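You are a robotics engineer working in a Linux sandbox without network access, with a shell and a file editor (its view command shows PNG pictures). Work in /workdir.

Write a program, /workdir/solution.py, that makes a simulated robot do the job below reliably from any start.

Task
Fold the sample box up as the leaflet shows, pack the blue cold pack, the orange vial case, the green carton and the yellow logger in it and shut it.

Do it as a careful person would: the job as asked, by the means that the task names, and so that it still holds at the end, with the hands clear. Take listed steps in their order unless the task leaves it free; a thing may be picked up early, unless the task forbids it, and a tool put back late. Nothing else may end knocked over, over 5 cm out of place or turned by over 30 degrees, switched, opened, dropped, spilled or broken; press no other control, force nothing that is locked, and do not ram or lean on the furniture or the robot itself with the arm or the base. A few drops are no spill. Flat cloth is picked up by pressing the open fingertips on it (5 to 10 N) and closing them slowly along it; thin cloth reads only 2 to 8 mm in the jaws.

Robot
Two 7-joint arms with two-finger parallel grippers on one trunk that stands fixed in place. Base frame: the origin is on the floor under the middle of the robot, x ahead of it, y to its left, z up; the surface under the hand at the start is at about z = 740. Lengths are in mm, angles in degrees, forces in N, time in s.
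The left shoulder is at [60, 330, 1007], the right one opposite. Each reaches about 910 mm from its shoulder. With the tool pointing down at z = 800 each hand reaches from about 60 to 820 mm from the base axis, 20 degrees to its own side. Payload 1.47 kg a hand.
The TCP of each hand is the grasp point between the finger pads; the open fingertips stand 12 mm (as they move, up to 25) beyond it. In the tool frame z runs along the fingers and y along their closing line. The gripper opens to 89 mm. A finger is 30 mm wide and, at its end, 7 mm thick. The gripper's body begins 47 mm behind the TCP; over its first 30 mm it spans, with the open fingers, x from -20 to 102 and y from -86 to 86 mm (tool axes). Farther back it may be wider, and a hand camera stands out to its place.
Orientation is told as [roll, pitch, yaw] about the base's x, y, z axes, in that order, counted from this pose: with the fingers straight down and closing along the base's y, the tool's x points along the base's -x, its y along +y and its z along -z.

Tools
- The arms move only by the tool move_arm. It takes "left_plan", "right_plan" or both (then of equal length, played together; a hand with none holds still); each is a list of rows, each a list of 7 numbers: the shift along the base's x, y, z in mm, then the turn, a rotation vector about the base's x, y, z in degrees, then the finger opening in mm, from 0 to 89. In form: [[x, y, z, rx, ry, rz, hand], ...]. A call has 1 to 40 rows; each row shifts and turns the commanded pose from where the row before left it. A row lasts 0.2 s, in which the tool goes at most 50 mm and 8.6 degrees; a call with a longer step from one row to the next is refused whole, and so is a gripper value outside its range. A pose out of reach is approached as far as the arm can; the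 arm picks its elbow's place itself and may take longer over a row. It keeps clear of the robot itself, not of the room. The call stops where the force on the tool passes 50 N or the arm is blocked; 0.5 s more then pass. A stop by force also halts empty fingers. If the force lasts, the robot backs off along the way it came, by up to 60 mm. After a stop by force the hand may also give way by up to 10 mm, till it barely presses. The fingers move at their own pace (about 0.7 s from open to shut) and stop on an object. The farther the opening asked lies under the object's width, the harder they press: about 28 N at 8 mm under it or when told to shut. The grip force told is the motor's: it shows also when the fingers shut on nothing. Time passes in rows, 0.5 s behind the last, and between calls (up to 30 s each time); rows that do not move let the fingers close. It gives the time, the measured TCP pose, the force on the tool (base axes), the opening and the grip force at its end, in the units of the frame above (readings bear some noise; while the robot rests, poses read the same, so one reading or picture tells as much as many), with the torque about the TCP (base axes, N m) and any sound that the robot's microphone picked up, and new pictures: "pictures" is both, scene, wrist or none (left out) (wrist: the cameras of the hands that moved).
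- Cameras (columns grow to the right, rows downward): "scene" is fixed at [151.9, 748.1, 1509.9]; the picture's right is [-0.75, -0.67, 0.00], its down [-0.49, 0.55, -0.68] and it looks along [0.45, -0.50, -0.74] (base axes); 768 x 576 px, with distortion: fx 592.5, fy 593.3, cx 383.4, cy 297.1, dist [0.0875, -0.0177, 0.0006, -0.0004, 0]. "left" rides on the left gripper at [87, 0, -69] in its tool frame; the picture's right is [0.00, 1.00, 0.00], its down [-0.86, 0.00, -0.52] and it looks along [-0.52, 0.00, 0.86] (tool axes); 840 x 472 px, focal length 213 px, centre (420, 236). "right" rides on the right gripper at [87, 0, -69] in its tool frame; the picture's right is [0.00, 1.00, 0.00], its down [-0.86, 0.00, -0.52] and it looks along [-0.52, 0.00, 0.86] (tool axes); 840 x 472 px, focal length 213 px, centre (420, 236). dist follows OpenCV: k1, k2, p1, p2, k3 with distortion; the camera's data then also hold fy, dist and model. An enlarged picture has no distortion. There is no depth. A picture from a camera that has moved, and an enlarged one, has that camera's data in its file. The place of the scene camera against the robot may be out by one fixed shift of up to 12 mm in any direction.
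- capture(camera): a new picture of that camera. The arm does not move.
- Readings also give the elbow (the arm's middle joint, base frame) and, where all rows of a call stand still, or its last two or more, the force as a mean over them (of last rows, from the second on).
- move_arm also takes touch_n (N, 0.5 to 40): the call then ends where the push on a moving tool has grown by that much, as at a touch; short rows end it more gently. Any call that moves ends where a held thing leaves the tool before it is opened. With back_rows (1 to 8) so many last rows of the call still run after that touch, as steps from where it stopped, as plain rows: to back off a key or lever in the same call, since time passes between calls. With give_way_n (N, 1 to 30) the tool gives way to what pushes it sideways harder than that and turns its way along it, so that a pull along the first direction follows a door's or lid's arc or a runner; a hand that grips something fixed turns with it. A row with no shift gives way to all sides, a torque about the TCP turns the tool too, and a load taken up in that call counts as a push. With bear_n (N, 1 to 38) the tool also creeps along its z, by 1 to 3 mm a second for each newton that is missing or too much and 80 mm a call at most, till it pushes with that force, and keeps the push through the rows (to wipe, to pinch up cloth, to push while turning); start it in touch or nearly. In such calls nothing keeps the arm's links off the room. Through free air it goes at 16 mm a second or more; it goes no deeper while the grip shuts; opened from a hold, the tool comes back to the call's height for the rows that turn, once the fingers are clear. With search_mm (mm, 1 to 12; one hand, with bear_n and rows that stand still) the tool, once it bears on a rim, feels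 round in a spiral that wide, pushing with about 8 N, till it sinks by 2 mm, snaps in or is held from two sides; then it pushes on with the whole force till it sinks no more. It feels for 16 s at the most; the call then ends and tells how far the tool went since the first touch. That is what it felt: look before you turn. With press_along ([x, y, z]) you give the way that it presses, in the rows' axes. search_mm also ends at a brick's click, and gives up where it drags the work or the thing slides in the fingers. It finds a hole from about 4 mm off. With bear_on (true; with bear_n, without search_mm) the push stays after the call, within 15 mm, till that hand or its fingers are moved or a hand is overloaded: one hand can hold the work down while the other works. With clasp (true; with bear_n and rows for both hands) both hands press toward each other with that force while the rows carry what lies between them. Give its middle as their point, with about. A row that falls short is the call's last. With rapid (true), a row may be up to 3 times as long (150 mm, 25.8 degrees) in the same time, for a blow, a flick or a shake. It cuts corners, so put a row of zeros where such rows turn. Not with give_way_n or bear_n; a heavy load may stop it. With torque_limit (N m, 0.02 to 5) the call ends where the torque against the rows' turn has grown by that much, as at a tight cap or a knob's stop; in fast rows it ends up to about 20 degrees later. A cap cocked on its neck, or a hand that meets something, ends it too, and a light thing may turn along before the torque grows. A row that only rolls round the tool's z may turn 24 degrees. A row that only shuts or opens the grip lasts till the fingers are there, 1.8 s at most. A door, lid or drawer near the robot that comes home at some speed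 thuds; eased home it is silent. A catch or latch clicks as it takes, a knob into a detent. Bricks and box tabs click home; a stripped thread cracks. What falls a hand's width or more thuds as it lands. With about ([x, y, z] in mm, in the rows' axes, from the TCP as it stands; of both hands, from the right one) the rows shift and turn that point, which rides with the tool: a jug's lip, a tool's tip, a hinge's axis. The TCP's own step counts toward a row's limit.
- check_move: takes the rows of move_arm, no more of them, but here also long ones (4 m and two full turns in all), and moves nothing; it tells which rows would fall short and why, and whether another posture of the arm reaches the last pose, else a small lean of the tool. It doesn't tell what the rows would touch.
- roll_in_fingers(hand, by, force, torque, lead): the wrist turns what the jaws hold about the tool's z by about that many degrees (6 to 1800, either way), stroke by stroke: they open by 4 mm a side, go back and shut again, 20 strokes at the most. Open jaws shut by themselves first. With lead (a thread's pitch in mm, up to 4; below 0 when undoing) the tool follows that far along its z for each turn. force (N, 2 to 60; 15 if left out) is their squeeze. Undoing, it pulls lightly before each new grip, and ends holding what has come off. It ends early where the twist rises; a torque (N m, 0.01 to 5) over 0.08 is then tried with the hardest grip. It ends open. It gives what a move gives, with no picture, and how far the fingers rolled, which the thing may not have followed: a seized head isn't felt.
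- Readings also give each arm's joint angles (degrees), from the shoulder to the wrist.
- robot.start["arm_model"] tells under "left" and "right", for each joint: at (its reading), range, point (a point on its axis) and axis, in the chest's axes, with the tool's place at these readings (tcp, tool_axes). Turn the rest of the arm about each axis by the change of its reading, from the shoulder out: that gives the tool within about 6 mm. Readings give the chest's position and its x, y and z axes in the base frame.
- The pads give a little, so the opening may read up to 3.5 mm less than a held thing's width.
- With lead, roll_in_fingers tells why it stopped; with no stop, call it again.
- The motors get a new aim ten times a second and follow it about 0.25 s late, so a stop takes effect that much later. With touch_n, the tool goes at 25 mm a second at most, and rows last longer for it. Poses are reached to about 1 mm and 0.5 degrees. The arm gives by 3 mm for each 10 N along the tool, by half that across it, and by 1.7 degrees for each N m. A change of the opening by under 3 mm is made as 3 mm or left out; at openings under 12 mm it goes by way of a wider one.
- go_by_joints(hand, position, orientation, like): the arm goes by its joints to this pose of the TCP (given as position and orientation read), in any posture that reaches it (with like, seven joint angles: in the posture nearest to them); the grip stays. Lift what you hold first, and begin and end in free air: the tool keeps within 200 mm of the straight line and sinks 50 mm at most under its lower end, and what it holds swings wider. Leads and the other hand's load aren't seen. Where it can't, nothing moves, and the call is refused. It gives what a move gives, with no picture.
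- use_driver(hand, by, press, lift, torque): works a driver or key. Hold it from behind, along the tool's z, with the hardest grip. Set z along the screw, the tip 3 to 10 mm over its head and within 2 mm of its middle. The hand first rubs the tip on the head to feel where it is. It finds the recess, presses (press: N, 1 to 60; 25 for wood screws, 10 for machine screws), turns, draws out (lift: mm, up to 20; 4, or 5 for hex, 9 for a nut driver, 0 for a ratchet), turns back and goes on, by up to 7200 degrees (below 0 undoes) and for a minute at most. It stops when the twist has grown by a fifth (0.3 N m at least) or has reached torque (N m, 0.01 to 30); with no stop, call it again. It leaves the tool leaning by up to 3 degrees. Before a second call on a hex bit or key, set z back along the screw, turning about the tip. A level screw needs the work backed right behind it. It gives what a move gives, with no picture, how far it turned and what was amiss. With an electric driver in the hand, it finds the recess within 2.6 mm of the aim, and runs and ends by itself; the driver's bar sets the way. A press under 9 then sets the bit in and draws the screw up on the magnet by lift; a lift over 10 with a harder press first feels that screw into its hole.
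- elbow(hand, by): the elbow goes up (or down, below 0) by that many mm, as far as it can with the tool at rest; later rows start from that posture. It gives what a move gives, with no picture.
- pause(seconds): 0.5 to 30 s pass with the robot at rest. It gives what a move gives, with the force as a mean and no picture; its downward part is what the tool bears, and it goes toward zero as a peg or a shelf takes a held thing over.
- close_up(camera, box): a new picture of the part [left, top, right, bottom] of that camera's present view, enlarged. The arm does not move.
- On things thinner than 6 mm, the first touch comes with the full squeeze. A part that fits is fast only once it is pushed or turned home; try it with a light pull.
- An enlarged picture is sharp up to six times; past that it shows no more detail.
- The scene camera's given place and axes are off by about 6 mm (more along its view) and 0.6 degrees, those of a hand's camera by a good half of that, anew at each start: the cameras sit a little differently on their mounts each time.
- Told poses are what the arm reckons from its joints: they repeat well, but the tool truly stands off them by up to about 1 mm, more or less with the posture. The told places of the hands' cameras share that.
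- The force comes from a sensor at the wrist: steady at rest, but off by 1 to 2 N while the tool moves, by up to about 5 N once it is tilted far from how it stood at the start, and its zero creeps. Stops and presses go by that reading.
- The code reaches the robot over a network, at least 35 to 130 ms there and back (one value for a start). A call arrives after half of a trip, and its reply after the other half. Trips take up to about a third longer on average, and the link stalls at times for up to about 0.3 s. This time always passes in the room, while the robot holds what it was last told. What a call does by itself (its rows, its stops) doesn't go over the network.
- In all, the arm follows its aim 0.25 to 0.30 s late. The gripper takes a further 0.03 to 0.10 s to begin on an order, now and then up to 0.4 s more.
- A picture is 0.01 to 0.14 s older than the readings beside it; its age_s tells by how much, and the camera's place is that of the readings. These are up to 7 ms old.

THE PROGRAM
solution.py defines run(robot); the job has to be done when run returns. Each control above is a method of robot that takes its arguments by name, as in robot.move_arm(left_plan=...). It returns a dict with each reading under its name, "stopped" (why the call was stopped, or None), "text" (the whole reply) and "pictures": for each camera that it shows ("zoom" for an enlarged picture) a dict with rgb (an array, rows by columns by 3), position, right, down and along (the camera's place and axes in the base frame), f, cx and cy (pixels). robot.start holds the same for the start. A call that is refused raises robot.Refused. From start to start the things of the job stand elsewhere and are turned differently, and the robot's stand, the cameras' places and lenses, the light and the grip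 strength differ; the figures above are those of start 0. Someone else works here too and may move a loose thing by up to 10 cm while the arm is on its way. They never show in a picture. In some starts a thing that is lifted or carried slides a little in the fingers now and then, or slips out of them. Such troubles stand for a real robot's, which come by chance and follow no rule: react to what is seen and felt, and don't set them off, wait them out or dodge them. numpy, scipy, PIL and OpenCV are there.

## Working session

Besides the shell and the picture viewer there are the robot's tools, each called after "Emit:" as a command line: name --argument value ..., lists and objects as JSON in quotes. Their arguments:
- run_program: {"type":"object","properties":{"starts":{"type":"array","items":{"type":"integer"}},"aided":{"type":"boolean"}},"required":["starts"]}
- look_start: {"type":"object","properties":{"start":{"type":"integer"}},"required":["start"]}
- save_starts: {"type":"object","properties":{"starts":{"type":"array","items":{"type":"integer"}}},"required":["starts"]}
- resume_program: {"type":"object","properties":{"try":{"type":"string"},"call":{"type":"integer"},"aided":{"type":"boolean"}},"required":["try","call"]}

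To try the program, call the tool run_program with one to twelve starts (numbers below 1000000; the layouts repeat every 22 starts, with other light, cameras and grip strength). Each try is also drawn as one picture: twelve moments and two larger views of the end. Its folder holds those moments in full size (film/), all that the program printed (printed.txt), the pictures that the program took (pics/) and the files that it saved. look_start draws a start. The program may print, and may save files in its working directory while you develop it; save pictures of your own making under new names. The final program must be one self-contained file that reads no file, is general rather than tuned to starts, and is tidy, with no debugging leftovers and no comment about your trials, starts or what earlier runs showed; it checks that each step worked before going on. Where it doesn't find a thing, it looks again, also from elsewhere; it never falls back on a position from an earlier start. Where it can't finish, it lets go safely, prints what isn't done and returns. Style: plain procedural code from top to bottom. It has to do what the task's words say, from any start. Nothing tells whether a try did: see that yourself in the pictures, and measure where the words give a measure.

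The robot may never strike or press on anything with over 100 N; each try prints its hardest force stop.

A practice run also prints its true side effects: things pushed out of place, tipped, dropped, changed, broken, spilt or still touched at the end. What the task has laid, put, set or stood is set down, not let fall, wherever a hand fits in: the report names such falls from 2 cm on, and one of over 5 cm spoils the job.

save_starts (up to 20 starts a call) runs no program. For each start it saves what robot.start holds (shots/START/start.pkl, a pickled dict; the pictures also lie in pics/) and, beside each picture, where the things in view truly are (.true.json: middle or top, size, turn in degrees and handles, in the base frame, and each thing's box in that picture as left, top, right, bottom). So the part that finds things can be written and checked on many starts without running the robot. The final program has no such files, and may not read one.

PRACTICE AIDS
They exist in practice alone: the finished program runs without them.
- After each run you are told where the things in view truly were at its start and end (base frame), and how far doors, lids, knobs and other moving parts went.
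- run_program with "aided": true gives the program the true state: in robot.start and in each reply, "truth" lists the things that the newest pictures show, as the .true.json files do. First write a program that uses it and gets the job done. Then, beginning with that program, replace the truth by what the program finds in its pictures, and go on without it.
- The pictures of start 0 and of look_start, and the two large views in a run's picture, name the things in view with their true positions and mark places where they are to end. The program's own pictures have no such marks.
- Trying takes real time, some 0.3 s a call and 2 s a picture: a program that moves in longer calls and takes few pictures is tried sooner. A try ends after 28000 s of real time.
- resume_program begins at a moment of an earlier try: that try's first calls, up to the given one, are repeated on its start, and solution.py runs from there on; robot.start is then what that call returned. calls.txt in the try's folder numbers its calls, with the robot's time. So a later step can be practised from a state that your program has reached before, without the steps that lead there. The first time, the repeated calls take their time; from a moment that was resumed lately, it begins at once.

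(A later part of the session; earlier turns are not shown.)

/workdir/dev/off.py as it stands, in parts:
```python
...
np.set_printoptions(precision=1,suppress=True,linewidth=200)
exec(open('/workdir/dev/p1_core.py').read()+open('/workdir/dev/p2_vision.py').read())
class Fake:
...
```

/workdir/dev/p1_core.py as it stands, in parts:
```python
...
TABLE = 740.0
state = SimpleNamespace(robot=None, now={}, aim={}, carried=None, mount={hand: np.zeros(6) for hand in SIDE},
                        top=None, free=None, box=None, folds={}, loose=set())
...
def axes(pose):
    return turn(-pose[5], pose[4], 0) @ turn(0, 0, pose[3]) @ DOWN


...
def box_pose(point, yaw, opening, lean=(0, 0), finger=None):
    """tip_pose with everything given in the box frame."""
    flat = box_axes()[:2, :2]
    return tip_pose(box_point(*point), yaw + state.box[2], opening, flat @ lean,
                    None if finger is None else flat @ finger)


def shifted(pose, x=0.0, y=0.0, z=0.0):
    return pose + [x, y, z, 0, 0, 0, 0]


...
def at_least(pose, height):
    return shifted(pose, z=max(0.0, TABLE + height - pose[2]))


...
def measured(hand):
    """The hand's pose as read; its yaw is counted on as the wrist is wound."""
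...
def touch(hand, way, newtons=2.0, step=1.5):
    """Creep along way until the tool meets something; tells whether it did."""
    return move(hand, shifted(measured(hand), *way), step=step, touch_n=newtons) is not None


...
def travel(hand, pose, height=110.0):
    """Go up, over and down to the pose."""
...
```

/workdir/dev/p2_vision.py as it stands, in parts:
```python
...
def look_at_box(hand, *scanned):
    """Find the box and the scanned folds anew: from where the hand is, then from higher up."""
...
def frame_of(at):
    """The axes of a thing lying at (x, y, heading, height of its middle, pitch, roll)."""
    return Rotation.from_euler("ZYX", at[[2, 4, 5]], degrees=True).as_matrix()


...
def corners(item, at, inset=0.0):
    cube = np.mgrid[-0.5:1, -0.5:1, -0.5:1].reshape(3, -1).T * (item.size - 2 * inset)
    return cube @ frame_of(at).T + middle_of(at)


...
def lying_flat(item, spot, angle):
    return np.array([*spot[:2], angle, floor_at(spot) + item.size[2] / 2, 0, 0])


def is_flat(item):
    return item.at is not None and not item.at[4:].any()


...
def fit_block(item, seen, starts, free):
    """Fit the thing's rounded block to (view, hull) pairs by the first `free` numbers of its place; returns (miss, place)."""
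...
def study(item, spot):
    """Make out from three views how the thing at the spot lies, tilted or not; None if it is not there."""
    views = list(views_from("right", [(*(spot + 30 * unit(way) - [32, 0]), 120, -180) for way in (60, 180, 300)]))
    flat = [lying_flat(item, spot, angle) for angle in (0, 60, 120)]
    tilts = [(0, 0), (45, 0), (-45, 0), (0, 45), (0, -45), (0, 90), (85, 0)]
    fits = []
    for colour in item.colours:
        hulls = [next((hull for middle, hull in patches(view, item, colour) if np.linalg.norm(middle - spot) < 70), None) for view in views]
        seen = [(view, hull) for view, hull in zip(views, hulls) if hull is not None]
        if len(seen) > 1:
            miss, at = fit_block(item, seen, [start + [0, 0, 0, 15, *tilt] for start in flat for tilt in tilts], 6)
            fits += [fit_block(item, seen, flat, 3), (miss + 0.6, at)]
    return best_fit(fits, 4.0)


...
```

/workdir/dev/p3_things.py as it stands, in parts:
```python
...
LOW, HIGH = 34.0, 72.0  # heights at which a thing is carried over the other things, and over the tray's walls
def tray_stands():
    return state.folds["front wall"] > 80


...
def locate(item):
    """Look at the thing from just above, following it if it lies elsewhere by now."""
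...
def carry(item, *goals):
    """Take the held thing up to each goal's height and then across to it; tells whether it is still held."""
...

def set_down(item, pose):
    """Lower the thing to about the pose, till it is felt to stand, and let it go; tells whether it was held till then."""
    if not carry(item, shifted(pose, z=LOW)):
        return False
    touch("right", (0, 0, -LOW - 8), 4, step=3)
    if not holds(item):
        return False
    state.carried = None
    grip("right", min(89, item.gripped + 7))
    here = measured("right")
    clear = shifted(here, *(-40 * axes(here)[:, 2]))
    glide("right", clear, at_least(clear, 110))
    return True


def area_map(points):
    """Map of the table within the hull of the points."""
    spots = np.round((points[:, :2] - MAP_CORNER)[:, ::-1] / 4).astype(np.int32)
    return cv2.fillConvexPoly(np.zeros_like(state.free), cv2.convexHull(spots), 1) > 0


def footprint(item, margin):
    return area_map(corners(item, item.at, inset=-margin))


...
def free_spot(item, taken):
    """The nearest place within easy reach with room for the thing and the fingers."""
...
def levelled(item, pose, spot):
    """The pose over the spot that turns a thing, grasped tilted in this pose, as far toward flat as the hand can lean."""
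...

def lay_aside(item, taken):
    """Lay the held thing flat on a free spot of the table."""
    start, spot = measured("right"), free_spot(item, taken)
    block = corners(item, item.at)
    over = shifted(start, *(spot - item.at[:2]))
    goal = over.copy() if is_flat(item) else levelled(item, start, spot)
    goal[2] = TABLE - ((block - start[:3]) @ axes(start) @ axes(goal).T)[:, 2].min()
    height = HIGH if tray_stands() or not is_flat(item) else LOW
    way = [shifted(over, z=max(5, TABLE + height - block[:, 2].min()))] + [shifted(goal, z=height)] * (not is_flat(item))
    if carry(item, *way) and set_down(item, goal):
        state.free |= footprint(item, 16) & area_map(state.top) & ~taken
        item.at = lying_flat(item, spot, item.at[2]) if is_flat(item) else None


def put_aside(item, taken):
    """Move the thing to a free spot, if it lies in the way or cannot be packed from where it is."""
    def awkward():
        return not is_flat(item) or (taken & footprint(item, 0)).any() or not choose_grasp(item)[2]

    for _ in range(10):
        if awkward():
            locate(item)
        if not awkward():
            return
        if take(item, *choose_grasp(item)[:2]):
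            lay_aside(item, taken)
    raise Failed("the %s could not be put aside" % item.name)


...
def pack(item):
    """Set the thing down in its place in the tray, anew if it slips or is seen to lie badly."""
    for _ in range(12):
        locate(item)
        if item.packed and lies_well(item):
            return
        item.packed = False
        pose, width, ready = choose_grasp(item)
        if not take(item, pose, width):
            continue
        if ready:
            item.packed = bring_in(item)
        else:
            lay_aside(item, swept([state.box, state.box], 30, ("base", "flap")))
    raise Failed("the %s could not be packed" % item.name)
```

```bash
cd /workdir && cat dev/p4_fold.py dev/p5_lid.py dev/p6_run.py
```

```text
# ---------------------------------------------------------------- folding

ACROSS, ALONG = np.array([1.0, 0.0]), np.array([0.0, 1.0])
OTHER = {"left": "right", "right": "left"}
GIVE = 0.6  # mm that a fingertip yields sideways for each newton


def holder(hand, u, v, lean=25, turned=0):
    """Pose of a shut hand that is about to hold the card down, leaning away from the other hand."""
    return box_pose((u, v, 22), CAMERA_OUT[hand] + turned, 0, lean * unit(90 * SIDE[hand] + turned))


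def hold(hand, pose):
    """Press the card on the table. The push is slanted to make up for the way the arm bends under it."""
    slant = 0.3 * unit(heading(SHOULDER[hand] - pose[:2])) * (stretch(hand, pose) / REACH) ** 2
    approach(hand, pose, height=130)
    for newtons in (31, 28, 25):
        if touch(hand, (0, 0, -24), 4) and not move(hand, still=4, bear_n=newtons, bear_on=True, press_along=[*slant, -1]):
            return
        rise(hand, pose[2] - TABLE)
    raise Failed("the card could not be held down")


def flap(name, crease, inward, length, yaw, spring=1.5, most=173, curl=0.04):
    """A panel to be folded.

    It pushes back on the finger with `spring` N at least, can go over by `most` degrees,
    and gets shorter by `curl` mm for each degree that it is lifted by its edge.
    """
    return SimpleNamespace(name=name, crease=np.array(crease, float), inward=np.array(inward, float), length=length, yaw=yaw,
                           spring=spring, most=most, curl=curl)


def flap_pose(part, out, z, opening, tilt):
    """Pose with the working pad's edge `out` mm outside the crease and z above the table."""
    return box_pose((*(part.crease - out * part.inward), z), part.yaw, opening, -tilt * part.inward, -part.inward)


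def flap_contact(part, angle):
    """Where the pad's edge stands (out, z) to hold the flap at that angle."""
    cos, sin = unit(angle)
    below = np.interp(angle, [45, 90], [10, 14])
    if angle <= 90:
        return part.length * cos + np.interp(angle, [45, 90], [-5, 0]), max(1.0, part.length * sin - below)
    radius = part.length - below
    return radius * cos + 1.5 * sin, 1.5 + radius * sin - 1.5 * cos


def pry(hand, part):
    """Lift a flat flap by the pad's friction on its edge, far enough for it to stay off the table."""
    def push():
        felt = force(hand) - free
        return -felt @ inward - 0.35 * max(0.0, felt[2]) * (measured(hand)[2] < TABLE + 16)

    for attempt in range(10):
        squeeze, low = 13.5 + 0.5 * min(attempt, 4), (0.5, 0.0, 1.1)[attempt % 3]
        approach(hand, flap_pose(part, part.length + 6, 6, 89, 3), *state.loose & {part.name}, height=105)
        if attempt and state.folds[part.name] > 14:
            return
        move(hand, still=2)
        inward, free, held_at = box_axes() @ [*part.inward, 0], force(hand), measured(OTHER[hand])[:2]
        way = [flap_pose(part, part.length + out, z, 89, 3) for out, z in ((6, low), (0, low), (-5, low - 1))]
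        move(hand, *way, step=3, still=3)
        for _ in range(3):
            if 1.5 < push() < squeeze - 1.2:
                move(hand, shifted(state.aim[hand], *(GIVE * (squeeze - push()) * inward)), loaded=True, step=3, still=3)
        if push() < 2:
            continue
        angles = 44 * np.linspace(0, 1, 11) ** 1.5
        radii = part.length - GIVE * squeeze - part.curl * angles
        arc = [shifted(state.aim[hand], *((radii[0] - radius * cos) * inward + [0, 0, (radius + 3) * sin]))
               for radius, cos, sin in zip(radii, *unit(angles))]
        move(hand, *arc, loaded=True, still=3)
        lifted = push() > 1.8
        move(hand, shifted(state.aim[hand], *(-40 * inward)), loaded=True, step=12)
        state.box = state.box + [*(measured(OTHER[hand])[:2] - held_at), 0]
        state.loose.add(part.name)
        if lifted:
            state.folds[part.name] = 15.0
            return
    raise Failed("the %s would not come off the table" % part.name)


def push_up(hand, part, angle):
    """Push a flap over to the angle, prying it off the table first if need be; returns the way back."""
    angles = np.linspace(10, angle, int(angle / 6))
    for _ in range(3):
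        if state.folds[part.name] < 8:
            pry(hand, part)
        way = [flap_pose(part, *flap_contact(part, a), 60 if a < 70 else 30, 5) for a in angles]
        outside = flap_pose(part, part.length + 8, 30, 60, 5)
        if np.linalg.norm(measured(hand)[:2] - outside[:2]) > 55 or measured(hand)[2] > TABLE + 100:
            travel(hand, outside, height=105)
        glide(hand, outside, still=2)
        free = force(hand)
        glide(hand, shifted(outside, z=-28.5), *way, still=2)
        if np.linalg.norm(force(hand) - free) >= part.spring:
            return [pose for pose, a in zip(way, angles) if a >= 0.5 * angle][::-2]
        state.folds[part.name] = 0.0
    raise Failed("the %s slips off the finger" % part.name)


def set_fold(hand, part, angle, seconds, least, stand):
    """Fold the flap to the angle and keep it there, so that its crease sets before it springs back.

    That is done again, further and longer, till the flap is seen from `stand` to rest at `least` degrees or more.
    """
    riders = [name for name, panel in PANELS.items() if panel.parent == part.name]
    for _ in range(4):
        back = push_up(hand, part, angle)
        wait(seconds)
        glide(hand, *back, shifted(back[-1], z=60), loaded=True)
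        state.folds[part.name] = 0.57 * angle - 2
        state.loose.update(riders)
        travel(hand, box_pose(stand, part.yaw, 89))
        look_at_box(hand, part.name, *riders)
        if state.folds[part.name] >= least:
            return
        angle, seconds = min(part.most, angle + 2 + 1.5 * (least - state.folds[part.name])), min(30, 1.5 * seconds)
    raise Failed("the %s keeps springing back" % part.name)


def side_wall(sign, facing=1):
    return flap(FLANK[sign] + " side", (101.5 * sign, 20 * facing), -sign * ACROSS, 52.5, 180 + 90 * facing)


def carry_box(hand, *places):
    """Slide the box, pinched by a wall, through the places (x, y, yaw)."""
    start, was = shifted(measured(hand), z=1.5), state.box
    stops = [was, *places]
    way = [carried_along(start, was, place) for first, last in zip(stops, stops[1:])
           for place in np.linspace(first, last, 2 + int(abs(last[2] - first[2]) / 4))[1:]]
    glide(hand, *way, step=20)
    state.box = np.array(places[-1], float)


def work_places():
    """The blank's way to where both hands reach all of it; one that lies the wrong way round is swung lid toward the robot."""
    edge = state.top[:, 0].min()
    x = np.clip(edge + 85, 525, 550)
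    y = np.interp(x, [525, 550], [232, 212])
    swing = [(max(500, edge + 60), y, yaw) for yaw in (state.box[2], 0) if state.box[2] > 60]
    return [np.array(place, float) for place in (*swing, (x, y, 0))]


def clear_the_way():
    places = work_places()
    taken = swept([state.box, *places], 6) | swept(places[-1:] * 2, 40)
    for item in sorted(THINGS, key=lambda each: each.at[1]):
        put_aside(item, taken)


def bring_to_work_place():
    """Stand the nearer side up where the blank lies, and slide the blank by it."""
    facing = 1 if state.box[2] < 90 else -1
    turned = 90 * (facing - 1) - 0.5 * wrap(state.box[2], 180)
    short = np.clip(stretch("right", holder("right", 0, -50 * facing, turned=turned)) - REACH, 0, 35)
    hold("right", holder("right", -short * facing, -50 * facing, turned=turned))
    part = side_wall(-facing, facing)
    push_up("left", part, 90)
    glide("left", box_pose((*part.crease, 30), part.yaw, 10), loaded=True)
    grip("left", 0)
    state.folds[part.name] = 55.0
    park("right")
    carry_box("left", *work_places())
    glide("left", box_pose((*(part.crease - 22 * part.inward), 30), part.yaw, 64), step=6, still=2)
    travel("left", box_pose((0, 60, 130), 270, 89))
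    look_at_box("left", part.name)


def raise_sides():
    hold("right", holder("right", 0, -50))
    for sign in FLANK:
        set_fold("left", side_wall(sign), 164.5 + 1.5 * sign, 10, 87, (0, 50, 110))
        state.folds[FLANK[sign] + " front ear"] = state.folds[FLANK[sign] + " back ear"]


def sweep_ear(hand, sign, angle):
    """Sweep an ear from that angle round its crease with the inner finger, then squeeze it toward its wall."""
    end = SIDE[hand]

    def pose(u, v, opening, z=10.0):
        return box_pose((sign * u, end * v, z), CAMERA_OUT[hand], opening, 15 * end * ALONG, -sign * ACROSS)

    folds = np.linspace(np.clip(angle - 35, -110, -40), -10, 6)
    behind = [pose(114.5 - 46 * sin, 66 + 46 * cos, 20) for cos, sin in map(unit, folds)]
    way = []
    for fold in np.linspace(0, 120, 11):
        cos, sin = unit(fold)
        u = 102.5 - 44 * sin + np.interp(fold, [0, 70, 110], [14, 7, -3])
        way.append(pose(u, 93 + 44 * cos, max(20, 5 * np.ceil((126 - u) / 5))))
    squeeze = [pose(103 - opening, v, opening) for opening, v in ((32, 58), (24, 52), (20, 50))]
    travel(hand, shifted(behind[0], z=60))
    glide(hand, *behind, *way, *squeeze, still=2)
    wait(3)
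    clear = pose(70, 98, 60)
    glide(hand, way[-1], way[-3], clear, shifted(clear, z=80), loaded=True)


def fold_two_ears(hand):
    """The left hand does the back ears and the right hand the front ears, till neither is seen to stand out."""
    ears = {"%s %s ear" % (FLANK[sign], END[SIDE[hand]]): sign for sign in (1, -1)}
    for _ in range(7):
        travel(hand, box_pose((0, 80 * SIDE[hand], 120), CAMERA_OUT[hand], 89))
        look_at_box(hand, *ears)
        name = next((name for name in ears if state.folds[name] < 60), None)
        if name is None:
            state.folds.update(dict.fromkeys(ears, 90.0))
            state.loose -= set(ears)
            return
        sweep_ear(hand, ears[name], state.folds[name])
        state.folds[name] = 90.0
    raise Failed("the %s would not stay in" % name)


def fold_ears():
    fold_two_ears("left")
    park("right")
    hold("left", holder("left", 0, 58, lean=12))
    fold_two_ears("right")


def roll_inner_wall(part):
    """The leading finger rolls the inner wall over the ears while the other comes to back the front wall."""
    outline = np.array([[0, 0], [7, 0], [13, 11]]) @ turn(0, 0, 25)[:2, :2].T

    def leading(crease, angle, radius):
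        along, normal = unit(180 - angle), unit(270 - angle)
        v, z = crease + radius * along + (1.5 + np.max(-outline @ normal)) * normal
        return box_pose((0, v, z), -180, 55, -25 * ALONG, ALONG)

    rising = [leading(np.array([-81.5, 1.5]), angle, 92) for angle in np.linspace(35, 90, 8)]
    curling = [leading(np.array([-80.0, 54.5]), angle, 39) for angle in np.linspace(100, 180, 9)]
    travel("right", shifted(rising[0], *(box_axes() @ [0, -25, 0])), height=150)
    glide("right", *rising, *curling)
    for z, opening, tilt in ((36, 45, 25), (33, 41, 12), (31, 36, 0), (23, 30, 0), (12, 29, 0)):
        move("right", flap_pose(part, 1, z, opening, tilt), loaded=True, step=4)
    for attempt in range(4):
        for out, z, opening in ((1, -attempt, 26), (1, 8, 18), (-3.5, 8, 0)):
            move("right", flap_pose(part, out, z, opening, 0), loaded=True, step=4, still=2)
        if state.now["right_grip_width"] < 13:
            grip("right", 30)
            rise("right", 100)
            return
    raise Failed("the inner wall would not go home")


def press_tabs_home():
    for u in (0, -55, 55):
        travel("right", box_pose((u, -76, 70), -180, 0), height=0)
        touch("right", (0, 0, -20), 4)
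        move("right", still=5, bear_n=20, press_along=[0, 0, -1])
        rise("right", 95)


def close_front():
    part = flap("front wall", (0, -81.5), ALONG, 111, -180, spring=0, most=92, curl=0.2)
    set_fold("right", part, 92, 10, 26, (0, -100, 140))
    roll_inner_wall(part)
    press_tabs_home()
    state.loose.clear()
    state.folds.update(dict.fromkeys(("near side", "far side", "front wall", "wall top", "inner wall"), 90.0))
    park("left")
    travel("right", box_pose((0, -30, 130), -180, 89))
    look_at_box("right")


def lid_wing(sign, v):
    return flap(FLANK[sign] + " wing", (97 * sign, v), -sign * ACROSS, 44, 270)


def fold_wings_and_flap():
    """Slide the tray toward the right hand, so that it can hold the lid down, and crease the lid's three flaps."""
    travel("right", box_pose((0, -78, 30), -180, 40))
    grip("right", 0)
    carry_box("right", work_places()[-1] - [0, 120, 0])
    grip("right", 40)
    hold("right", holder("right", 0, 168))
    for sign in FLANK:
        pry("left", lid_wing(sign, 215))
        set_fold("left", lid_wing(sign, 245), 170, 8, 89, (0, 270, 110))
    set_fold("left", flap("flap", (0, 288), -ALONG, 42, 180), 120, 3, 50, (0, 265, 110))
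    park("right")


# ---------------------------------------------------------------- the lid

def lid_point(total, radius, off=0.0):
    """(v, z) of a point on the lid, or `off` mm outside it, when the back wall and then the lid have turned by `total`."""
    hinge = np.array([81.5, 1.5]) + 53 * unit(min(total, 90))
    return hinge + radius * unit(total) + off * unit(total - 90)


def hold_side_wall():
    approach("right", box_pose((-101.5, -30, 40), -270, 35, -42 * ALONG), height=130)
    grip("right", 0)


def let_go_side_wall():
    grip("right", 30)
    glide("right", shifted(measured("right"), *(box_axes() @ [0, -70, 70])))


def raise_back_wall():
    """Lift the lid by its far wing, which creases the back wall."""
    def pose(total, opening):
        return box_pose((94, *lid_point(total, 100, -24)), 270, opening, (30 - total) * ALONG - 8 * ACROSS)

    hold_side_wall()
    approach("left", pose(0, 35), height=130)
    grip("left", 0)
    glide("left", *[pose(total, 0) for total in np.linspace(0, 85, 18)], still=2)
    wait(5)
    glide("left", *[pose(total, 0) for total in np.linspace(80, 40, 9)], loaded=True)
    grip("left", 35)
    glide("left", shifted(measured("left"), *(-70 * axes(measured("left"))[:, 2])))
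    rise("left", 260)
    let_go_side_wall()
    park("left")
    state.folds["back wall"] = 32.0
    state.loose.add("back wall")
    travel("right", box_pose((0, 0, 150), -180, 89))
    look_at_box("right", "back wall")


def lid_pose(total):
    """The left hand pushing the lid; toward the end it turns so that its other finger backs the back wall."""
    if total < 145:
        v, z = lid_point(total, np.interp(total, [128, 145], [120, 80]), np.interp(total, [0, 50, 120, 145], [25, 15, 4, 1.5]))
        return box_pose((0, v, max(z, 22)), np.interp(total, [70, 120], [270, 180]), np.interp(total, [100, 125], [20, 89]),
                        40 * ALONG, ACROSS - ALONG)
    behind = np.array([84.0, 42.0])
    points = np.array([lid_point(total, radius, 1.5) for radius in np.arange(60, 100, 0.2)]) - behind
    front = points[np.argmin(abs(np.linalg.norm(points, axis=1) - 89))]
    return box_pose((0, *behind), 180, 89, wrap(180 - heading(front)) * ALONG, ALONG)


def tuck_pose(v, z, lean):
    return box_pose((0, v, z), -270, 50, -lean * ALONG)


def swing_lid_shut():
    """The left hand swings the lid over, and the right one bends its flap in behind the front wall."""
    hold_side_wall()
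    travel("left", shifted(lid_pose(15), y=70), height=240)
    glide("left", *map(lid_pose, np.arange(15, 129, 4)), still=2)
    let_go_side_wall()
    state.folds.update({"back wall": 90.0, "lid": 38.0})
    state.loose.add("lid")
    see_box("right")
    glide("left", *map(lid_pose, np.linspace(131, 160, 11)), still=2)
    state.folds["lid"] = 70.0
    see_box("right")
    travel("right", tuck_pose(-122, 72, 0), height=95)
    glide("right", tuck_pose(-105, 67, 0), tuck_pose(-93, 61, 5), tuck_pose(-80, 60, 14), step=6, still=2)
    glide("left", *map(lid_pose, (162, 164, 166, 167)), still=2)
    glide("right", tuck_pose(-110, 70, 14), tuck_pose(-150, 100, 30))
    glide("left", *map(lid_pose, np.linspace(170, 180.5, 6)), still=2)
    wait(20)
    down = measured("left")
    glide("left", shifted(down, y=4, z=10), shifted(down, y=4, z=100), step=15)
    park("left")


def shut_lid():
    """Shut the lid, and see after a while that it has stayed down."""
    for _ in range(3):
        swing_lid_shut()
        wait(10)
        state.folds.update({"back wall": 90.0, "lid": 90.0})
        travel("right", box_pose((40, -130, 110), -180, 89))
        if see_box("right", ["lid"]) or see_box("right", ["back wall", "lid"]):
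            if state.folds["back wall"] + state.folds["lid"] > 174:
                park("right")
                return
    raise Failed("the lid keeps springing open")


# ---------------------------------------------------------------- the job

def pack_things():
    """Pack the things, then see that the later ones have not shifted the earlier."""
    for item in THINGS + THINGS[:-1]:
        pack(item)


def let_go():
    """Set down what is still held and take both hands clear."""
    if state.carried is not None:
        touch("right", (0, 0, TABLE - measured("right")[2]), 4, step=5)
    for hand in SIDE:
        grip(hand, min(89, state.now[hand + "_grip_width"] + 20))
        move(hand, at_least(measured(hand), 200))


STEPS = [("find the box and the things", survey), ("make room", clear_the_way),
         ("bring the box within reach", bring_to_work_place), ("raise the sides", raise_sides), ("fold the ears in", fold_ears),
         ("fold the front wall over", close_front), ("fold the lid's wings and flap", fold_wings_and_flap),
         ("raise the back wall", raise_back_wall), ("pack the things", pack_things), ("shut the lid", shut_lid)]


def run(robot):
    state.robot = robot
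    note(robot.start)
    for hand in SIDE:
        state.aim[hand] = measured(hand)
    for number, (_, step) in enumerate(STEPS):
        try:
            step()
        except (Failed, robot.Refused) as trouble:
            let_go()
            print("Stopped: %s. Not done: %s." % (trouble, "; ".join(name for name, _ in STEPS[number:])))
            return
    print("The box is folded, packed and shut.")
```

```bash
cd /workdir && cat dev/dbg.py dev/e.py dev/xdrop.py dev/res.py dev/logs.sh; ls; ls runs 2>/dev/null | tail; ls tries 2>/dev/null | tail
```

```text
# ================================================================ DEV ONLY
import json, pickle, time, traceback, sys
np.set_printoptions(precision=1, suppress=True, linewidth=200)
LOG = open('log.txt', 'w')
def log(*a): print(*a, file=LOG, flush=True)
TR = {}
NC = [0]
SAVED = open('looks.pkl', 'wb')
STATES = open('states.pkl', 'wb')
_note = note
def note(reply):
    NC[0] += 1
    for t in reply.get('truth', []) or []: TR[t['name']] = t
    for l in reply.get('text', '').split('\n'):
        if any(w in l.lower() for w in ('click', 'thud', 'sound', 'crack')): log('    SOUND', NC[0] - 1, l[:100])
    st = reply.get('stopped')
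    if st and 'changed' not in st: log('    STOP', NC[0] - 1, st[:140])
    extra = [l for l in reply.get('text', '').split('\n') if not re.match(r'(left|right|chest)[_ ](pos|ori|ft_|tor|grip|fing|joint|elbow|axes|mean|still)|t: |taken|stop|heard|$', l)]
    if extra and NC[0] > 1 and 'stopped' in reply and not st: log('    TEXT', NC[0] - 1, ' | '.join(extra)[:200])
    return _note(reply)
_move = move
def move(hand, *poses, **k):
    far = max([stretch(hand, p) for p in poses], default=0)
    if far > 716: log(f'    FAR {NC[0]} {hand} {far:.0f}', [x.name for x in traceback.extract_stack()[-4:-1]])
    r = _move(hand, *poses, **k)
    f = sys._getframe(1)
    if f.f_code.co_name == 'pry' and k.get('still') == 3 and (k.get('step') is None or len(poses) > 1):
        L = f.f_locals; part = L['part']; t = tipb(hand, -part.inward); F = L['free'] - force(hand)
        log(f"    pry{L['attempt']} {short(part.name)} #{NC[0]-1} out{(part.crease - t[:2]) @ part.inward:.1f} z{t[2]:.1f} push{F @ L['inward']:.1f} up{F[2]:.1f}", [f"{x['now']:.0f}" for n, x in fresh().items() if n == tname(part.name)])
    if VERBOSE and (k.get('bear_on') or f.f_code.co_name == 'pry' and k.get('still') == 3):
        h = hand if k.get('bear_on') else OTHER[hand]
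        log(f"      {f.f_code.co_name} holder tip{tipb(h)} F{box_axes().T @ force(h)} g{state.now[h + '_grip_width']:.0f}")
    return r
VERBOSE = False
def short(n): return n.replace('sample box ', '').replace('left ', 'N').replace('right ', 'F').replace('near ', 'N').replace('far ', 'F').replace('back ', 'b').replace('front ', 'f').replace('lid ', '').replace(' wall', '').replace('side', 'S').replace('wing', 'W').replace('ear', 'E').replace('wall', '')
def tname(n): return 'sample box ' + n.replace('near ', 'left ').replace('far ', 'right ').replace('wing', 'lid wing').replace('flap', 'lid flap')
def fresh(): return {t['name']: t for t in state.now.get('truth', []) or []}
def tbox():
    b = TR['sample box']; yaw = b['yaw']
    ax = [t['axis'] for n, t in fresh().items() if n.endswith(('back wall', 'front wall', 'left side', 'right side'))]
    if ax: yaw += np.mean([wrap(heading(a) - yaw, 90) for a in ax]) * 0.7
    return np.array([*b['centre'][:2], yaw])
def tipb(h, finger=None):
    p = measured(h); p[6] = state.now[h + '_grip_width']; R = axes(p)
    a = 0 if finger is None else np.sign(R[:2, 1] @ (box_axes()[:2, :2] @ finger)) * p[6] / 2
    return box_axes().T @ (p[:3] + R @ [0, a, tip_length(p[6])] - box_point(0, 0, 0))
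def angles(): return ' '.join(f"{short(n)}{t['now']:.0f}" for n, t in sorted(TR.items()) if 'now' in t and abs(t['now']) > 0.6)
def show(tag, h=None, finger=None, J=False):
    s = ''
    if h: s = f"{h[0]} tip{tipb(h, finger)} F{box_axes().T @ force(h)} g{state.now[h+'_grip_width']:.0f}" + (str(np.array(state.now[h + '_joint angles']).round().astype(int)) if J else '')
    log(f"#{NC[0]-1} t{state.now['t']:.0f}", tag, s, angles())
def snap(cam): return take_view(cam)
_take_view = take_view
def take_view(hand):
    v = _take_view(hand)
    pickle.dump(dict(call=NC[0] - 1, hand=hand, truth=fresh(), box=state.box, folds=dict(state.folds), loose=set(state.loose), mount=dict(state.mount), top=state.top, aim={h: a.copy() for h, a in state.aim.items()}, things=[(t.at, t.packed) for t in THINGS]), SAVED); SAVED.flush()
    return v
_box_agrees = box_agrees; LASTBAD = [0]
def box_agrees(view, box, folds, gaps):
    ok = _box_agrees(view, box, folds, gaps)
    if state.box is not None and not (not ok and LASTBAD[0] == NC[0]):
        if not ok: LASTBAD[0] = NC[0]
        e = ''
        if 'sample box' in fresh():
            d = box - tbox(); d[2] = wrap(d[2]); e = f"err{d}"
        e += ' ' + ' '.join(f"{short(n)}{folds[n]:.0f}" + (f"/{fresh()[tname(n)]['now']:.0f}" if tname(n) in fresh() else '') for n in sorted(state.loose))
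        log(f"  look#{NC[0]-1} {view.hand[0]} {'ok' if ok else 'BAD'} n{np.sum(abs(gaps) < 1.5)}/{len(gaps)} a{np.round(misfit(view, box, folds)).astype(int)} {e}")
    return ok
def tr_item(item, at):
    t = fresh().get(item.name)
    if t is None: return ''
    e = '' if at is None else f"err{np.r_[at[:2] - t['centre'][:2], wrap(at[2] - t['yaw'] - 90 * (item.name[0] == 'y'), 180), at[3] + 740 - t['centre'][2]]}"
    return e + f" true uv{in_box(np.array(t['centre'])).round()} z{t['foot_top_z'][0] - 740:.0f}..{t['foot_top_z'][1] - 740:.0f} tilt{t['tilt']}"
_sight = sight
def sight(view, item):
    at = _sight(view, item)
    if state.folds.get('front wall') or at is None or view.eye[2] < TABLE + 215:
        log(f"  sight#{NC[0]-1} {item.name[0]}", at if at is None else at[:3], tr_item(item, at))
    return at
_best = best_fit; FITS = []
def best_fit(fits, most):
    FITS[:] = [round(f[0], 1) for f in fits]; return _best(fits, most)
_study = study
def study(item, spot):
    at = _study(item, spot)
    log(f"  study#{NC[0]-1} {item.name[0]}", at if at is None else np.r_[in_box(at), at[2:]].round(), np.array(FITS), tr_item(item, at))
    return at
_take = take
def take(item, pose, width):
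    if not is_flat(item) or abs(pose[6] - width - 13) > .1 or width != item.size[1] or clearance(item, pose) < 8:
        log(f"  take#{NC[0]-1} {item.name[0]} w{width:.0f} g{pose[6]:.0f} uv{in_box(pose)} tipz{pose[2] - 740 - tip_length(width):.0f} yaw{pose[3]:.0f} lean{pose[4:6]} clear{clearance(item, pose):.1f}")
    return _take(item, pose, width)
SC = []
def zoom(P=(0, 0, 20), r=130):
    if not SC: SC.append(state.robot.start['pictures'].get('scene') or note(state.robot.capture(camera='scene'))['pictures']['scene'])
    c = SC[0]; d = box_point(*P) - np.array(c['position']); z = d @ c['along']
    x = c['cx'] + c['f'] * (d @ c['right']) / z; y = c['cy'] + c['f'] * (d @ c['down']) / z; w = r * c['f'] / z
    note(state.robot.close_up(camera='scene', box=[int(max(0, x - w * 4 / 3)), int(max(0, y - w)), int(min(768, x + w * 4 / 3)), int(min(576, y + w))]))
def traced(name, hand=None):
    f = globals()[name]
    def g(*a, **k):
        r = f(*a, **k)
        h = hand or next((x for x in a if isinstance(x, str) and x in SIDE), None)
        show(name + ' ' + ' '.join(short(x.name) for x in a if hasattr(x, 'name')), h)
        return r
    globals()[name] = g
for _n in ('pry', 'push_up', 'hold'): traced(_n)
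for _n in ('roll_inner_wall',): traced(_n, 'right')
_holds = holds
def holds(item):
    w, f = state.now['right_grip_width'], state.now['right_finger_force']; t = tipb('right')
    ok = _holds(item)
    if not ok: log(f"  LOST {item.name[0]} #{NC[0]-1} in {sys._getframe(1).f_code.co_name} w{w:.1f} f{f:.1f} tip{t}")
    return ok
_slide = slide_in_fingers
def slide_in_fingers(item):
    r = _slide(item); t = fresh().get(item.name)
    log(f"  slid {item.name[0]} {r:.1f}", t and f"true{(t['centre'][:2] - measured('right')[:2]) @ axes(measured('right'))[:2, 0]:.1f} z{t['foot_top_z'][0] - 740:.0f} tilt{t['tilt']}")
    return r
_well = lies_well
def lies_well(item):
    ok = _well(item)
    log(f"  {'well' if ok else 'ASKEW'} {item.name[0]} off{in_box(item.at) - item.place} yaw{wrap(item.at[2] - state.box[2], 180):.1f}")
    return ok
def stepped(i, name, f):
    def g():
        keep = {k: v for k, v in vars(state).items() if k not in ('robot', 'now', 'carried')}
        pickle.dump(dict(step=i, call=NC[0] - 1, state=keep, things=[(t.at, t.packed) for t in THINGS], TR=TR), STATES); STATES.flush()
        t0 = time.time()
        try: f()
        except Exception as e:
            log('FAILED', ' < '.join(f"{x.name}:{x.lineno}" for x in traceback.extract_tb(e.__traceback__)[::-1] if x.name != 'g'), e); raise
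        log(f"#{NC[0]-1} t{state.now['t']:.0f} == {i} box{state.box}", angles() if i in (3, 6, 7, 9) else '')
    return g
STEPS[:] = [(n, stepped(i, n, f)) for i, (n, f) in enumerate(STEPS)]
_run = run
def run(robot):
    if robot.start['t'] < 1: return _run(robot)
    import os
    here = pickle.loads(bytes.fromhex(RESUME))
    vars(state).update(here['state']); TR.update(here['TR']); NC[0] = here['call']
    for t, (at, packed) in zip(THINGS, here['things']): t.at, t.packed = at if at is None or len(at) == 6 else lying_flat(t, at, at[2]), packed
    del STEPS[:here['step']]
    _run(robot)
_carry = carry
def carry(item, *goals):
    plan = DROPS.get(item.name[0])
    caller = sys._getframe(1).f_code.co_name
    if plan and caller == 'bring_in' and len(goals) == 3 and plan[0] < 0:
        v = plan.pop(0)
        if not _carry(item, *goals[:2]): return False
        g = goals[2]; here = measured('right'); mid = shifted(g, *(box_axes() @ [0, v, 0]))
        end = opened(shifted(mid, *(box_axes() @ [0, 60, 0])), item.gripped + 12)
        move('right', shifted(here, z=g[2] - here[2]), opened(mid, here[6]), end, step=30)
        grip('right', item.gripped - item.squeeze); log('  DROP', item.name[0], v)
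        return holds(item)
    if plan and caller == 'set_down' and plan[0] > 0 and floor_at(goals[0]):
        k = plan.pop(0); here = measured('right'); mid = here + k * (goals[0] - here)
        move('right', opened(mid, here[6]), opened(goals[0], item.gripped + 12), step=30)
        grip('right', item.gripped - item.squeeze); log('  DROP turning', item.name[0], k)
        return holds(item)
    return _carry(item, *goals)
def experiment():
    pack_things()
    raise Failed('end')
# python3 dev/res.py RUN STEP [LOOKCALL]: build a solution.py that resumes at that step (or, at a look, runs experiment() of dev/x.py, then the steps after STEP)
import sys,glob,pickle,subprocess,zlib
d=sorted(glob.glob(f'/workdir/runs/{sys.argv[1]}*'))[-1]; f=open(d+'/states.pkl','rb')
while True:
    h=pickle.load(f)
    if h['step']==int(sys.argv[2]): break
extra=''
if len(sys.argv)>3 and sys.argv[3]!='x':
    f=open(d+'/looks.pkl','rb')
    while True:
        l=pickle.load(f)
        if l['call']==int(sys.argv[3]): break
    h['state'].update({k:l[k] for k in('box','folds','loose','mount','aim') if k in l}); h['things']=l.get('things',h['things']); h['call']=l['call']; h['TR'].update(l['truth'])
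if len(sys.argv)>3:
    extra=open('/workdir/dev/x.py').read()+f"\nSTEPS[{h['step']}] = ('experiment', stepped({h['step']}, 'experiment', experiment))\n"
subprocess.run(['sh','/workdir/dev/mk.sh'])
s=open('/workdir/solution.py').read().replace("bytes.fromhex(RESUME)","__import__('zlib').decompress(bytes.fromhex(%r))"%zlib.compress(pickle.dumps(h)).hex())
open('/workdir/solution.py','w').write(s+extra); print(d.split('/')[-1],'call',h['call'])
# sh dev/logs.sh RUN [pattern to keep]: condensed logs of all starts of a run
for d in /workdir/runs/$1*; do echo "--- $(basename $d)"; grep -v "held thing left\|FAR" $d/log.txt | grep -E "${2:-.}" | sed -e 's/  */ /g' -e 's/(the readings.*//' -e 's/; the commanded.*//' | cut -c1-170; grep -v '^truly' $d/printed.txt | tail -n 3 | cut -c1-200; done
dev
pics
runs
shots
solution.py
start0
tmp
053_start34
054_start26
055_start26
056_start26
057_start30
057_start35
058_start30
059_start26
060_start26
061_start26
```

```bash
cd /workdir && grep -v "FAR" runs/061_start26/log.txt | cut -c1-220 | sed -n 1,140p; ls runs/061_start26 runs/061_start26/film
```

```text
  sight#274 b [695.8 -91.4 158.1] err[-0.2  0.6  0.1  0. ] true uv[ 171. -202.] z0..20 tilt0
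  DROP b -105
  LOST b #284 in carry w43.1 f0.2 tip[-25.3 -43.8  75. ]
  study#292 b [  -3. -135.   83.   10.    0.    0.] [0.8 1.3] err[-0.3  0.8  0.5  0. ] true uv[  -2. -136.] z0..20 tilt0
  look#300 r ok n98/148 a[0 0] err[-0.9 -0.5 -0.1] b29/31 FW99 flap57/59 NW100
  slid b -1.8 true-0.6 z72 tilt0
  sight#308 b [481.  139.5   0.2] err[-1.   0.5  0.2  0. ] true uv[-39.  29.] z3..23 tilt0
  well b off[ 1.  -0.7] yaw-0.1
  sight#310 o [ 606.  -124.6   97.6] err[-1.   0.4 -0.4  0. ] true uv[  85. -236.] z0..22 tilt0
  LOST o #316 in take w32.8 f0.1 tip[  83.8 -236.1    3.3]
  study#324 o [  71. -175.   99.   11.    0.    0.] [0.9 1.3] err[-0.8  0.9 -0.4  0. ] true uv[  72. -176.] z0..22 tilt0
  DROP o -90
  LOST o #334 in carry w33.2 f0.1 tip[ 25.2 -30.4  74.4]
  study#342 o [  28. -156.   67.   11.    0.    0.] [0.9 1.4] 
  look#350 r ok n120/141 a[0 0] err[-0.3 -0.  -0.1] b30/31 FW99 flap57/59 NW100
  slid o 1.9 true0.5 z71 tilt180
  sight#358 o [563.7  83.9   0.9] err[-0.3  0.9 -0.1  0. ] true uv[ 42. -28.] z3..25 tilt180
  well o off[-1.2  0.7] yaw0.5
  sight#360 g [ 440.  -170.5  140.4] err[-0.   0.5  0.4  0. ] true uv[ -83. -281.] z0..22 tilt0
  DROP g -75
  LOST g #370 in carry w30.8 f0.1 tip[-26.3 -14.9  75.3]
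  study#378 g [ -26.   -9.   90.   30.  -25. -180.] [3.8 1.4 3.9 1.4] err[-0.6  0.1 -0.7  0.6] true uv[-26.  -9.] z3..55 tilt154
  take#378 g w35 g48 uv[-26.3  10.2] tipz32 yaw-90 lean[0. 0.] clear8.0
  study#396 g [ -59. -238.   26.   18.   -2.    5.] [1.5 1.1 1.7 1.1] err[-0.1  0.5 -0.2  3.9] true uv[ -59. -239.] z3..25 tilt180
  take#396 g w35 g50 uv[ -59.1 -238.1] tipz11 yaw-154 lean[0. 0.] clear74.9
  LOST g #401 in take w49.9 f0.0 tip[ -58.9 -237.9   54.4]
  study#409 g [ -59. -240.   26.   20.   -3.    3.] [1.6 1.1 1.8 1. ] err[ 0.9  0.3 -1.   5.8] true uv[ -60. -241.] z3..25 tilt180
  take#409 g w75 g89 uv[ -59.2 -240.3] tipz13 yaw-64 lean[0. 0.] clear88.7
  LOST g #414 in take w88.9 f0.0 tip[ -59.6 -240.2   55.1]
  study#422 g [ -60. -241.   26.   18.   -3.    5.] [1.5 1.  1.6 1.2] err[ 0.4  0.1 -1.   4.3] true uv[ -60. -241.] z3..25 tilt180
  take#422 g w35 g50 uv[ -40.8 -231.5] tipz12 yaw-154 lean[0. 0.] clear78.5
  study#440 g [ -56. -234.   27.   18.   -4.    3.] [1.5 1.  1.7 1.1] err[ 0.2 -0.  -0.3  4.4] true uv[ -56. -234.] z3..25 tilt180
  take#440 g w35 g50 uv[ -55.9 -233.7] tipz11 yaw-153 lean[0. 0.] clear79.9
  LOST g #445 in take w49.5 f0.0 tip[ -55.7 -234.4   15. ]
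  study#453 g [ -56. -234.   27.   19.   -3.    3.] [1.5 1.1 1.7 1.1] err[ 0.2  0.9 -0.3  4.9] true uv[ -56. -235.] z3..25 tilt180
  take#453 g w75 g89 uv[ -55.9 -233.7] tipz12 yaw-63 lean[0. 0.] clear94.5
  LOST g #458 in take w88.9 f0.4 tip[ -55.3 -234.2   54.7]
  study#466 g [ -56. -234.   27.   19.   -1.    4.] [1.7 1.2 1.8 1. ] err[ 0.3  0.8 -0.1  4.9] true uv[ -56. -235.] z3..25 tilt180
  take#466 g w35 g50 uv[ -37.  -224.4] tipz12 yaw-153 lean[0. 0.] clear71.9
  study#484 g [ -54. -234.   27.   19.   -2.    3.] [1.8 1.1 1.8 1. ] err[0.  0.  0.1 5. ] true uv[ -54. -234.] z3..25 tilt180
  take#484 g w35 g49 uv[ -54.  -233.6] tipz12 yaw-153 lean[0. 0.] clear80.1
  study#502 g [ -37. -223.   28.   26.  -17.  -11.] [3.5 1.4 3.6 1.5] err[0.1 1.  0.2 0.2] true uv[ -37. -224.] z3..49 tilt162
  take#502 g w35 g55 uv[ -36.9 -222.7] tipz19 yaw-155 lean[0. 0.] clear67.2
  LOST g #507 in take w54.8 f0.1 tip[ -37.3 -222.2   23.7]
  study#515 g [ -38. -223.   28.   25.  -17.   -8.] [3.2 1.4 3.5 1.6] err[-0.6  1.2 -0.1 -1.2] true uv[ -37. -224.] z3..49 tilt162
  take#515 g w35 g54 uv[ -19.8 -213.3] tipz24 yaw-155 lean[0. 0.] clear58.4
  study#533 g [ -58. -234.   27.   18.   -0.    4.] [1.6 1.  1.6 1.2] err[-0.1  0.2  0.4  3.7] true uv[ -58. -235.] z3..25 tilt180
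  take#533 g w35 g49 uv[ -58.1 -234.4] tipz11 yaw-153 lean[0. 0.] clear79.3
FAILED pack:870 < pack_things:1256 < experiment:1453 the green carton could not be packed
runs/061_start26:
calls.txt
film
film.png
log.txt
looks.pkl
pics
printed.txt
solution.py
states.pkl

runs/061_start26/film:
00_579s.png
01_612s.png
02_644s.png
03_680s.png
04_716s.png
05_756s.png
06_756s.png
07_796s.png
08_840s.png
09_886s.png
10_933s.png
11_963s.png
```

```bash
cd /workdir && sed -n 378,392p runs/061_start26/calls.txt | cut -c1-400; ls runs/061_start26/pics | tail -70 | head -40; head -c 1500 runs/061_start26/printed.txt
```

```text
378 729.7 s capture
379 734.5 s move_arm
380 735.3 s move_arm
381 739.2 s move_arm
382 740.8 s move_arm
383 743.7 s move_arm
384 746.9 s move_arm
385 748.2 s move_arm
386 750.7 s move_arm
387 751.8 s move_arm
388 752.8 s move_arm
389 755.9 s move_arm
390 756.0 s capture
391 759.1 s move_arm
392 759.2 s capture
459_right.json
459_right.png
461_right.json
461_right.png
463_right.json
463_right.png
470_right.json
470_right.png
472_right.json
472_right.png
474_right.json
474_right.png
476_right.json
476_right.png
489_right.json
489_right.png
491_right.json
491_right.png
493_right.json
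493_right.png
495_right.json
495_right.png
502_right.json
502_right.png
504_right.json
504_right.png
506_right.json
506_right.png
508_right.json
508_right.png
516_right.json
516_right.png
518_right.json
518_right.png
520_right.json
520_right.png
522_right.json
522_right.png
534_right.json
534_right.png
Stopped: the green carton could not be packed. Not done: experiment; shut the lid.
```

View /workdir/runs/061_start26/film.png

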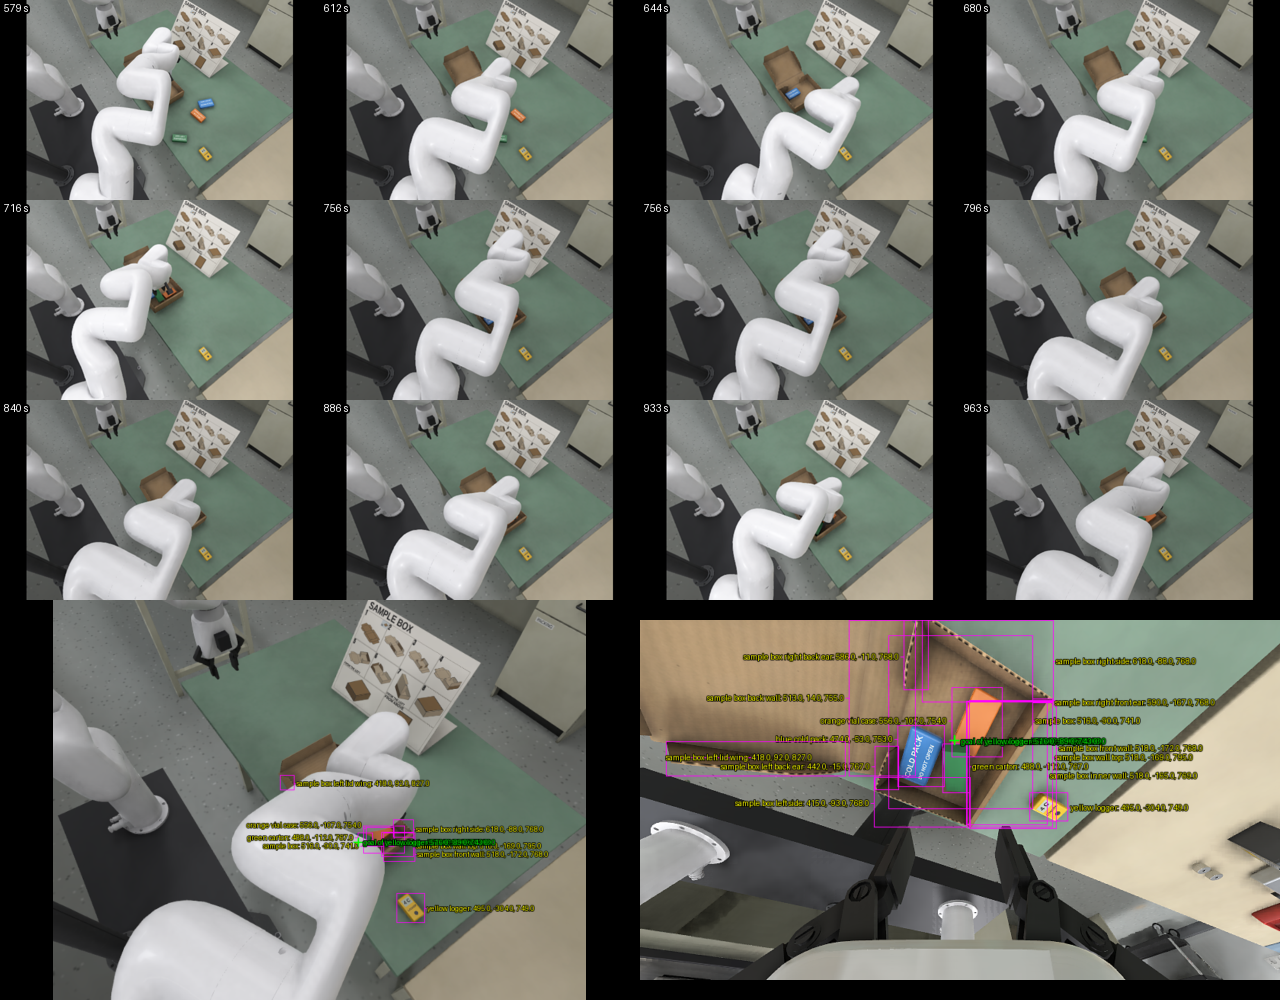

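```bash
cd /workdir && grep -h "== [256] " runs/05[23]*/log.txt | cut -c1-70 | head -40; python3 - <<'E'
import re
p='/workdir/dev/p3_things.py'; s=open(p).read()
s=s.replace('''def set_down(item, pose):
    """Lower the thing to about the pose, till it is felt to stand, and let it go; tells whether it was held till then."""
    if not carry(item, shifted(pose, z=LOW)):
        return False
    touch("right", (0, 0, -LOW - 8), 4, step=3)
''','''def set_down(item, pose, above=LOW):
    """Lower the thing to about the pose, till it is felt to stand, and let it go; tells whether it was held till then."""
    if not carry(item, shifted(pose, z=above)):
        return False
    touch("right", (0, 0, -above - 8), 4, step=3)
''')
a=s.index('def lay_aside'); b=s.index('def put_aside')
s=s[:a]+'''def lay_aside(item, taken):
    """Lay the held thing flat on a free spot of the table. Over walls it goes high enough to swing down in the fingers."""
    start, spot = measured("right"), free_spot(item, taken)
    block = corners(item, item.at) - start[:3]
    over = shifted(start, *(spot - item.at[:2]), LOW)
    goal = over.copy() if is_flat(item) else levelled(item, start, spot)
    goal[2] = TABLE - (block @ axes(start) @ axes(goal).T)[:, 2].min()
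    high = tray_stands() or not is_flat(item)
    if carry(item, at_least(over, high * (82 + np.linalg.norm(block, axis=1).max()))) and set_down(item, goal, HIGH if high else LOW):
        state.free |= footprint(item, 16) & area_map(state.top) & ~taken
        item.at = lying_flat(item, spot, item.at[2]) if is_flat(item) else None


'''+s[b:]
s=s.replace('''    for _ in range(12):
        locate(item)
        if item.packed and lies_well(item):''','''    for _ in range(12):
        if item.at is None:
            look_at_tray()
        locate(item)
        if item.packed and lies_well(item):''')
s=s.replace('''def lies_well(item):''','''def look_at_tray(*scanned):
    travel("right", box_pose((0, -30, 130), -180, 89))
    look_at_box("right", *scanned)


def lies_well(item):''')
open(p,'w').write(s)

p='/workdir/dev/p2_vision.py'; s=open(p).read()
s=s.replace('''            fits += [fit_block(item, seen, flat, 3), (miss + 0.6, at)]
''','''            level = abs(frame_of(at)[2, 2]) > 0.985 and at[3] < flat[0][3] + 9
            fits += [fit_block(item, seen, flat, 3)] + [(miss + 0.6, at)] * (not level)
''')
open(p,'w').write(s)
E
grep -n "look_at_box(\"right\"" dev/p*.py
```

```text
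#39 t84 == 2 bring the box within reach (54s) box[543.9 235.6   0.2]  
#148 t332 == 5 fold the front wall over (146s) box[551.9 234.9   0.1] 
#203 t460 == 6 fold the lid's wings and flap (192s) box[523.3 112.3   
#66 t125 == 2 bring the box within reach (56s) box[542.6 234.4   0.5] 
#68 t134 == 2 bring the box within reach (66s) box[548.3 233.5   0.6] 
#187 t387 == 5 fold the front wall over (156s) box[554.7 234.9   1.7] 
#242 t510 == 6 fold the lid's wings and flap (178s) box[526.7 113.2  -
#49 t103 == 2 bring the box within reach (52s) box[542.  235.1   0.3] 
#158 t348 == 5 fold the front wall over (141s) box[548.9 236.9   1.9] 
#213 t476 == 6 fold the lid's wings and flap (187s) box[525.2 112.1  -
#41 t93 == 2 bring the box within reach (61s) box[506.1 229.5  -0.4]  
#150 t333 == 5 fold the front wall over (139s) box[514.6 228.9  -2.7] 
#203 t454 == 6 fold the lid's wings and flap (173s) box[526.8 113.2  -
#57 t116 == 2 bring the box within reach (66s) box[544.3 237.    0.7] 
#166 t353 == 5 fold the front wall over (136s) box[548.4 237.8   1.1] 
#228 t495 == 6 fold the lid's wings and flap (198s) box[526.  113.6  -
#48 t96 == 2 box[542.5 234.6   0.5] 
#174 t366 == 5 box[549.1 236.9   2.3] 
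#231 t495 == 6 box[526.5 112.9  -0.2] f90 inner91 NbE90 NfE90 NW100 NS
#60 t120 == 2 box[541.  234.3  -0. ] 
#198 t412 == 5 box[545.6 234.5   1.7] 
#253 t539 == 6 box[526.2 114.4  -0.2] f90 inner90 NbE92 NfE90 NW99 NS9
#69 t131 == 2 box[568.1 215.6   0. ] 
#184 t374 == 5 box[570.6 215.6   1.5] 
#241 t502 == 6 box[551.1  92.4  -0.3] f90 inner91 NbE91 NfE90 NW99 NS9
#40 t84 == 2 box[543.4 235.5   0.4] 
#61 t119 == 2 box[540.7 236.7   0.3] 
#197 t399 == 5 box[548.  236.5   1.7] 
#260 t534 == 6 box[526.6 114.9   0.2] f90 inner90 NbE92 NfE90 NW98 NS9
#39 t82 == 2 box[547.5 235.3   0.2] 
#166 t363 == 5 box[550.2 234.2   1.2] 
#222 t488 == 6 box[525.8 111.7  -0.4] f90 inner88 NbE91 NfE90 NW100 NS
dev/p3_things.py:229:    look_at_box("right", *scanned)
dev/p4_fold.py:267:    look_at_box("right")
dev/p5_lid.py:40:    look_at_box("right", "back wall")
```

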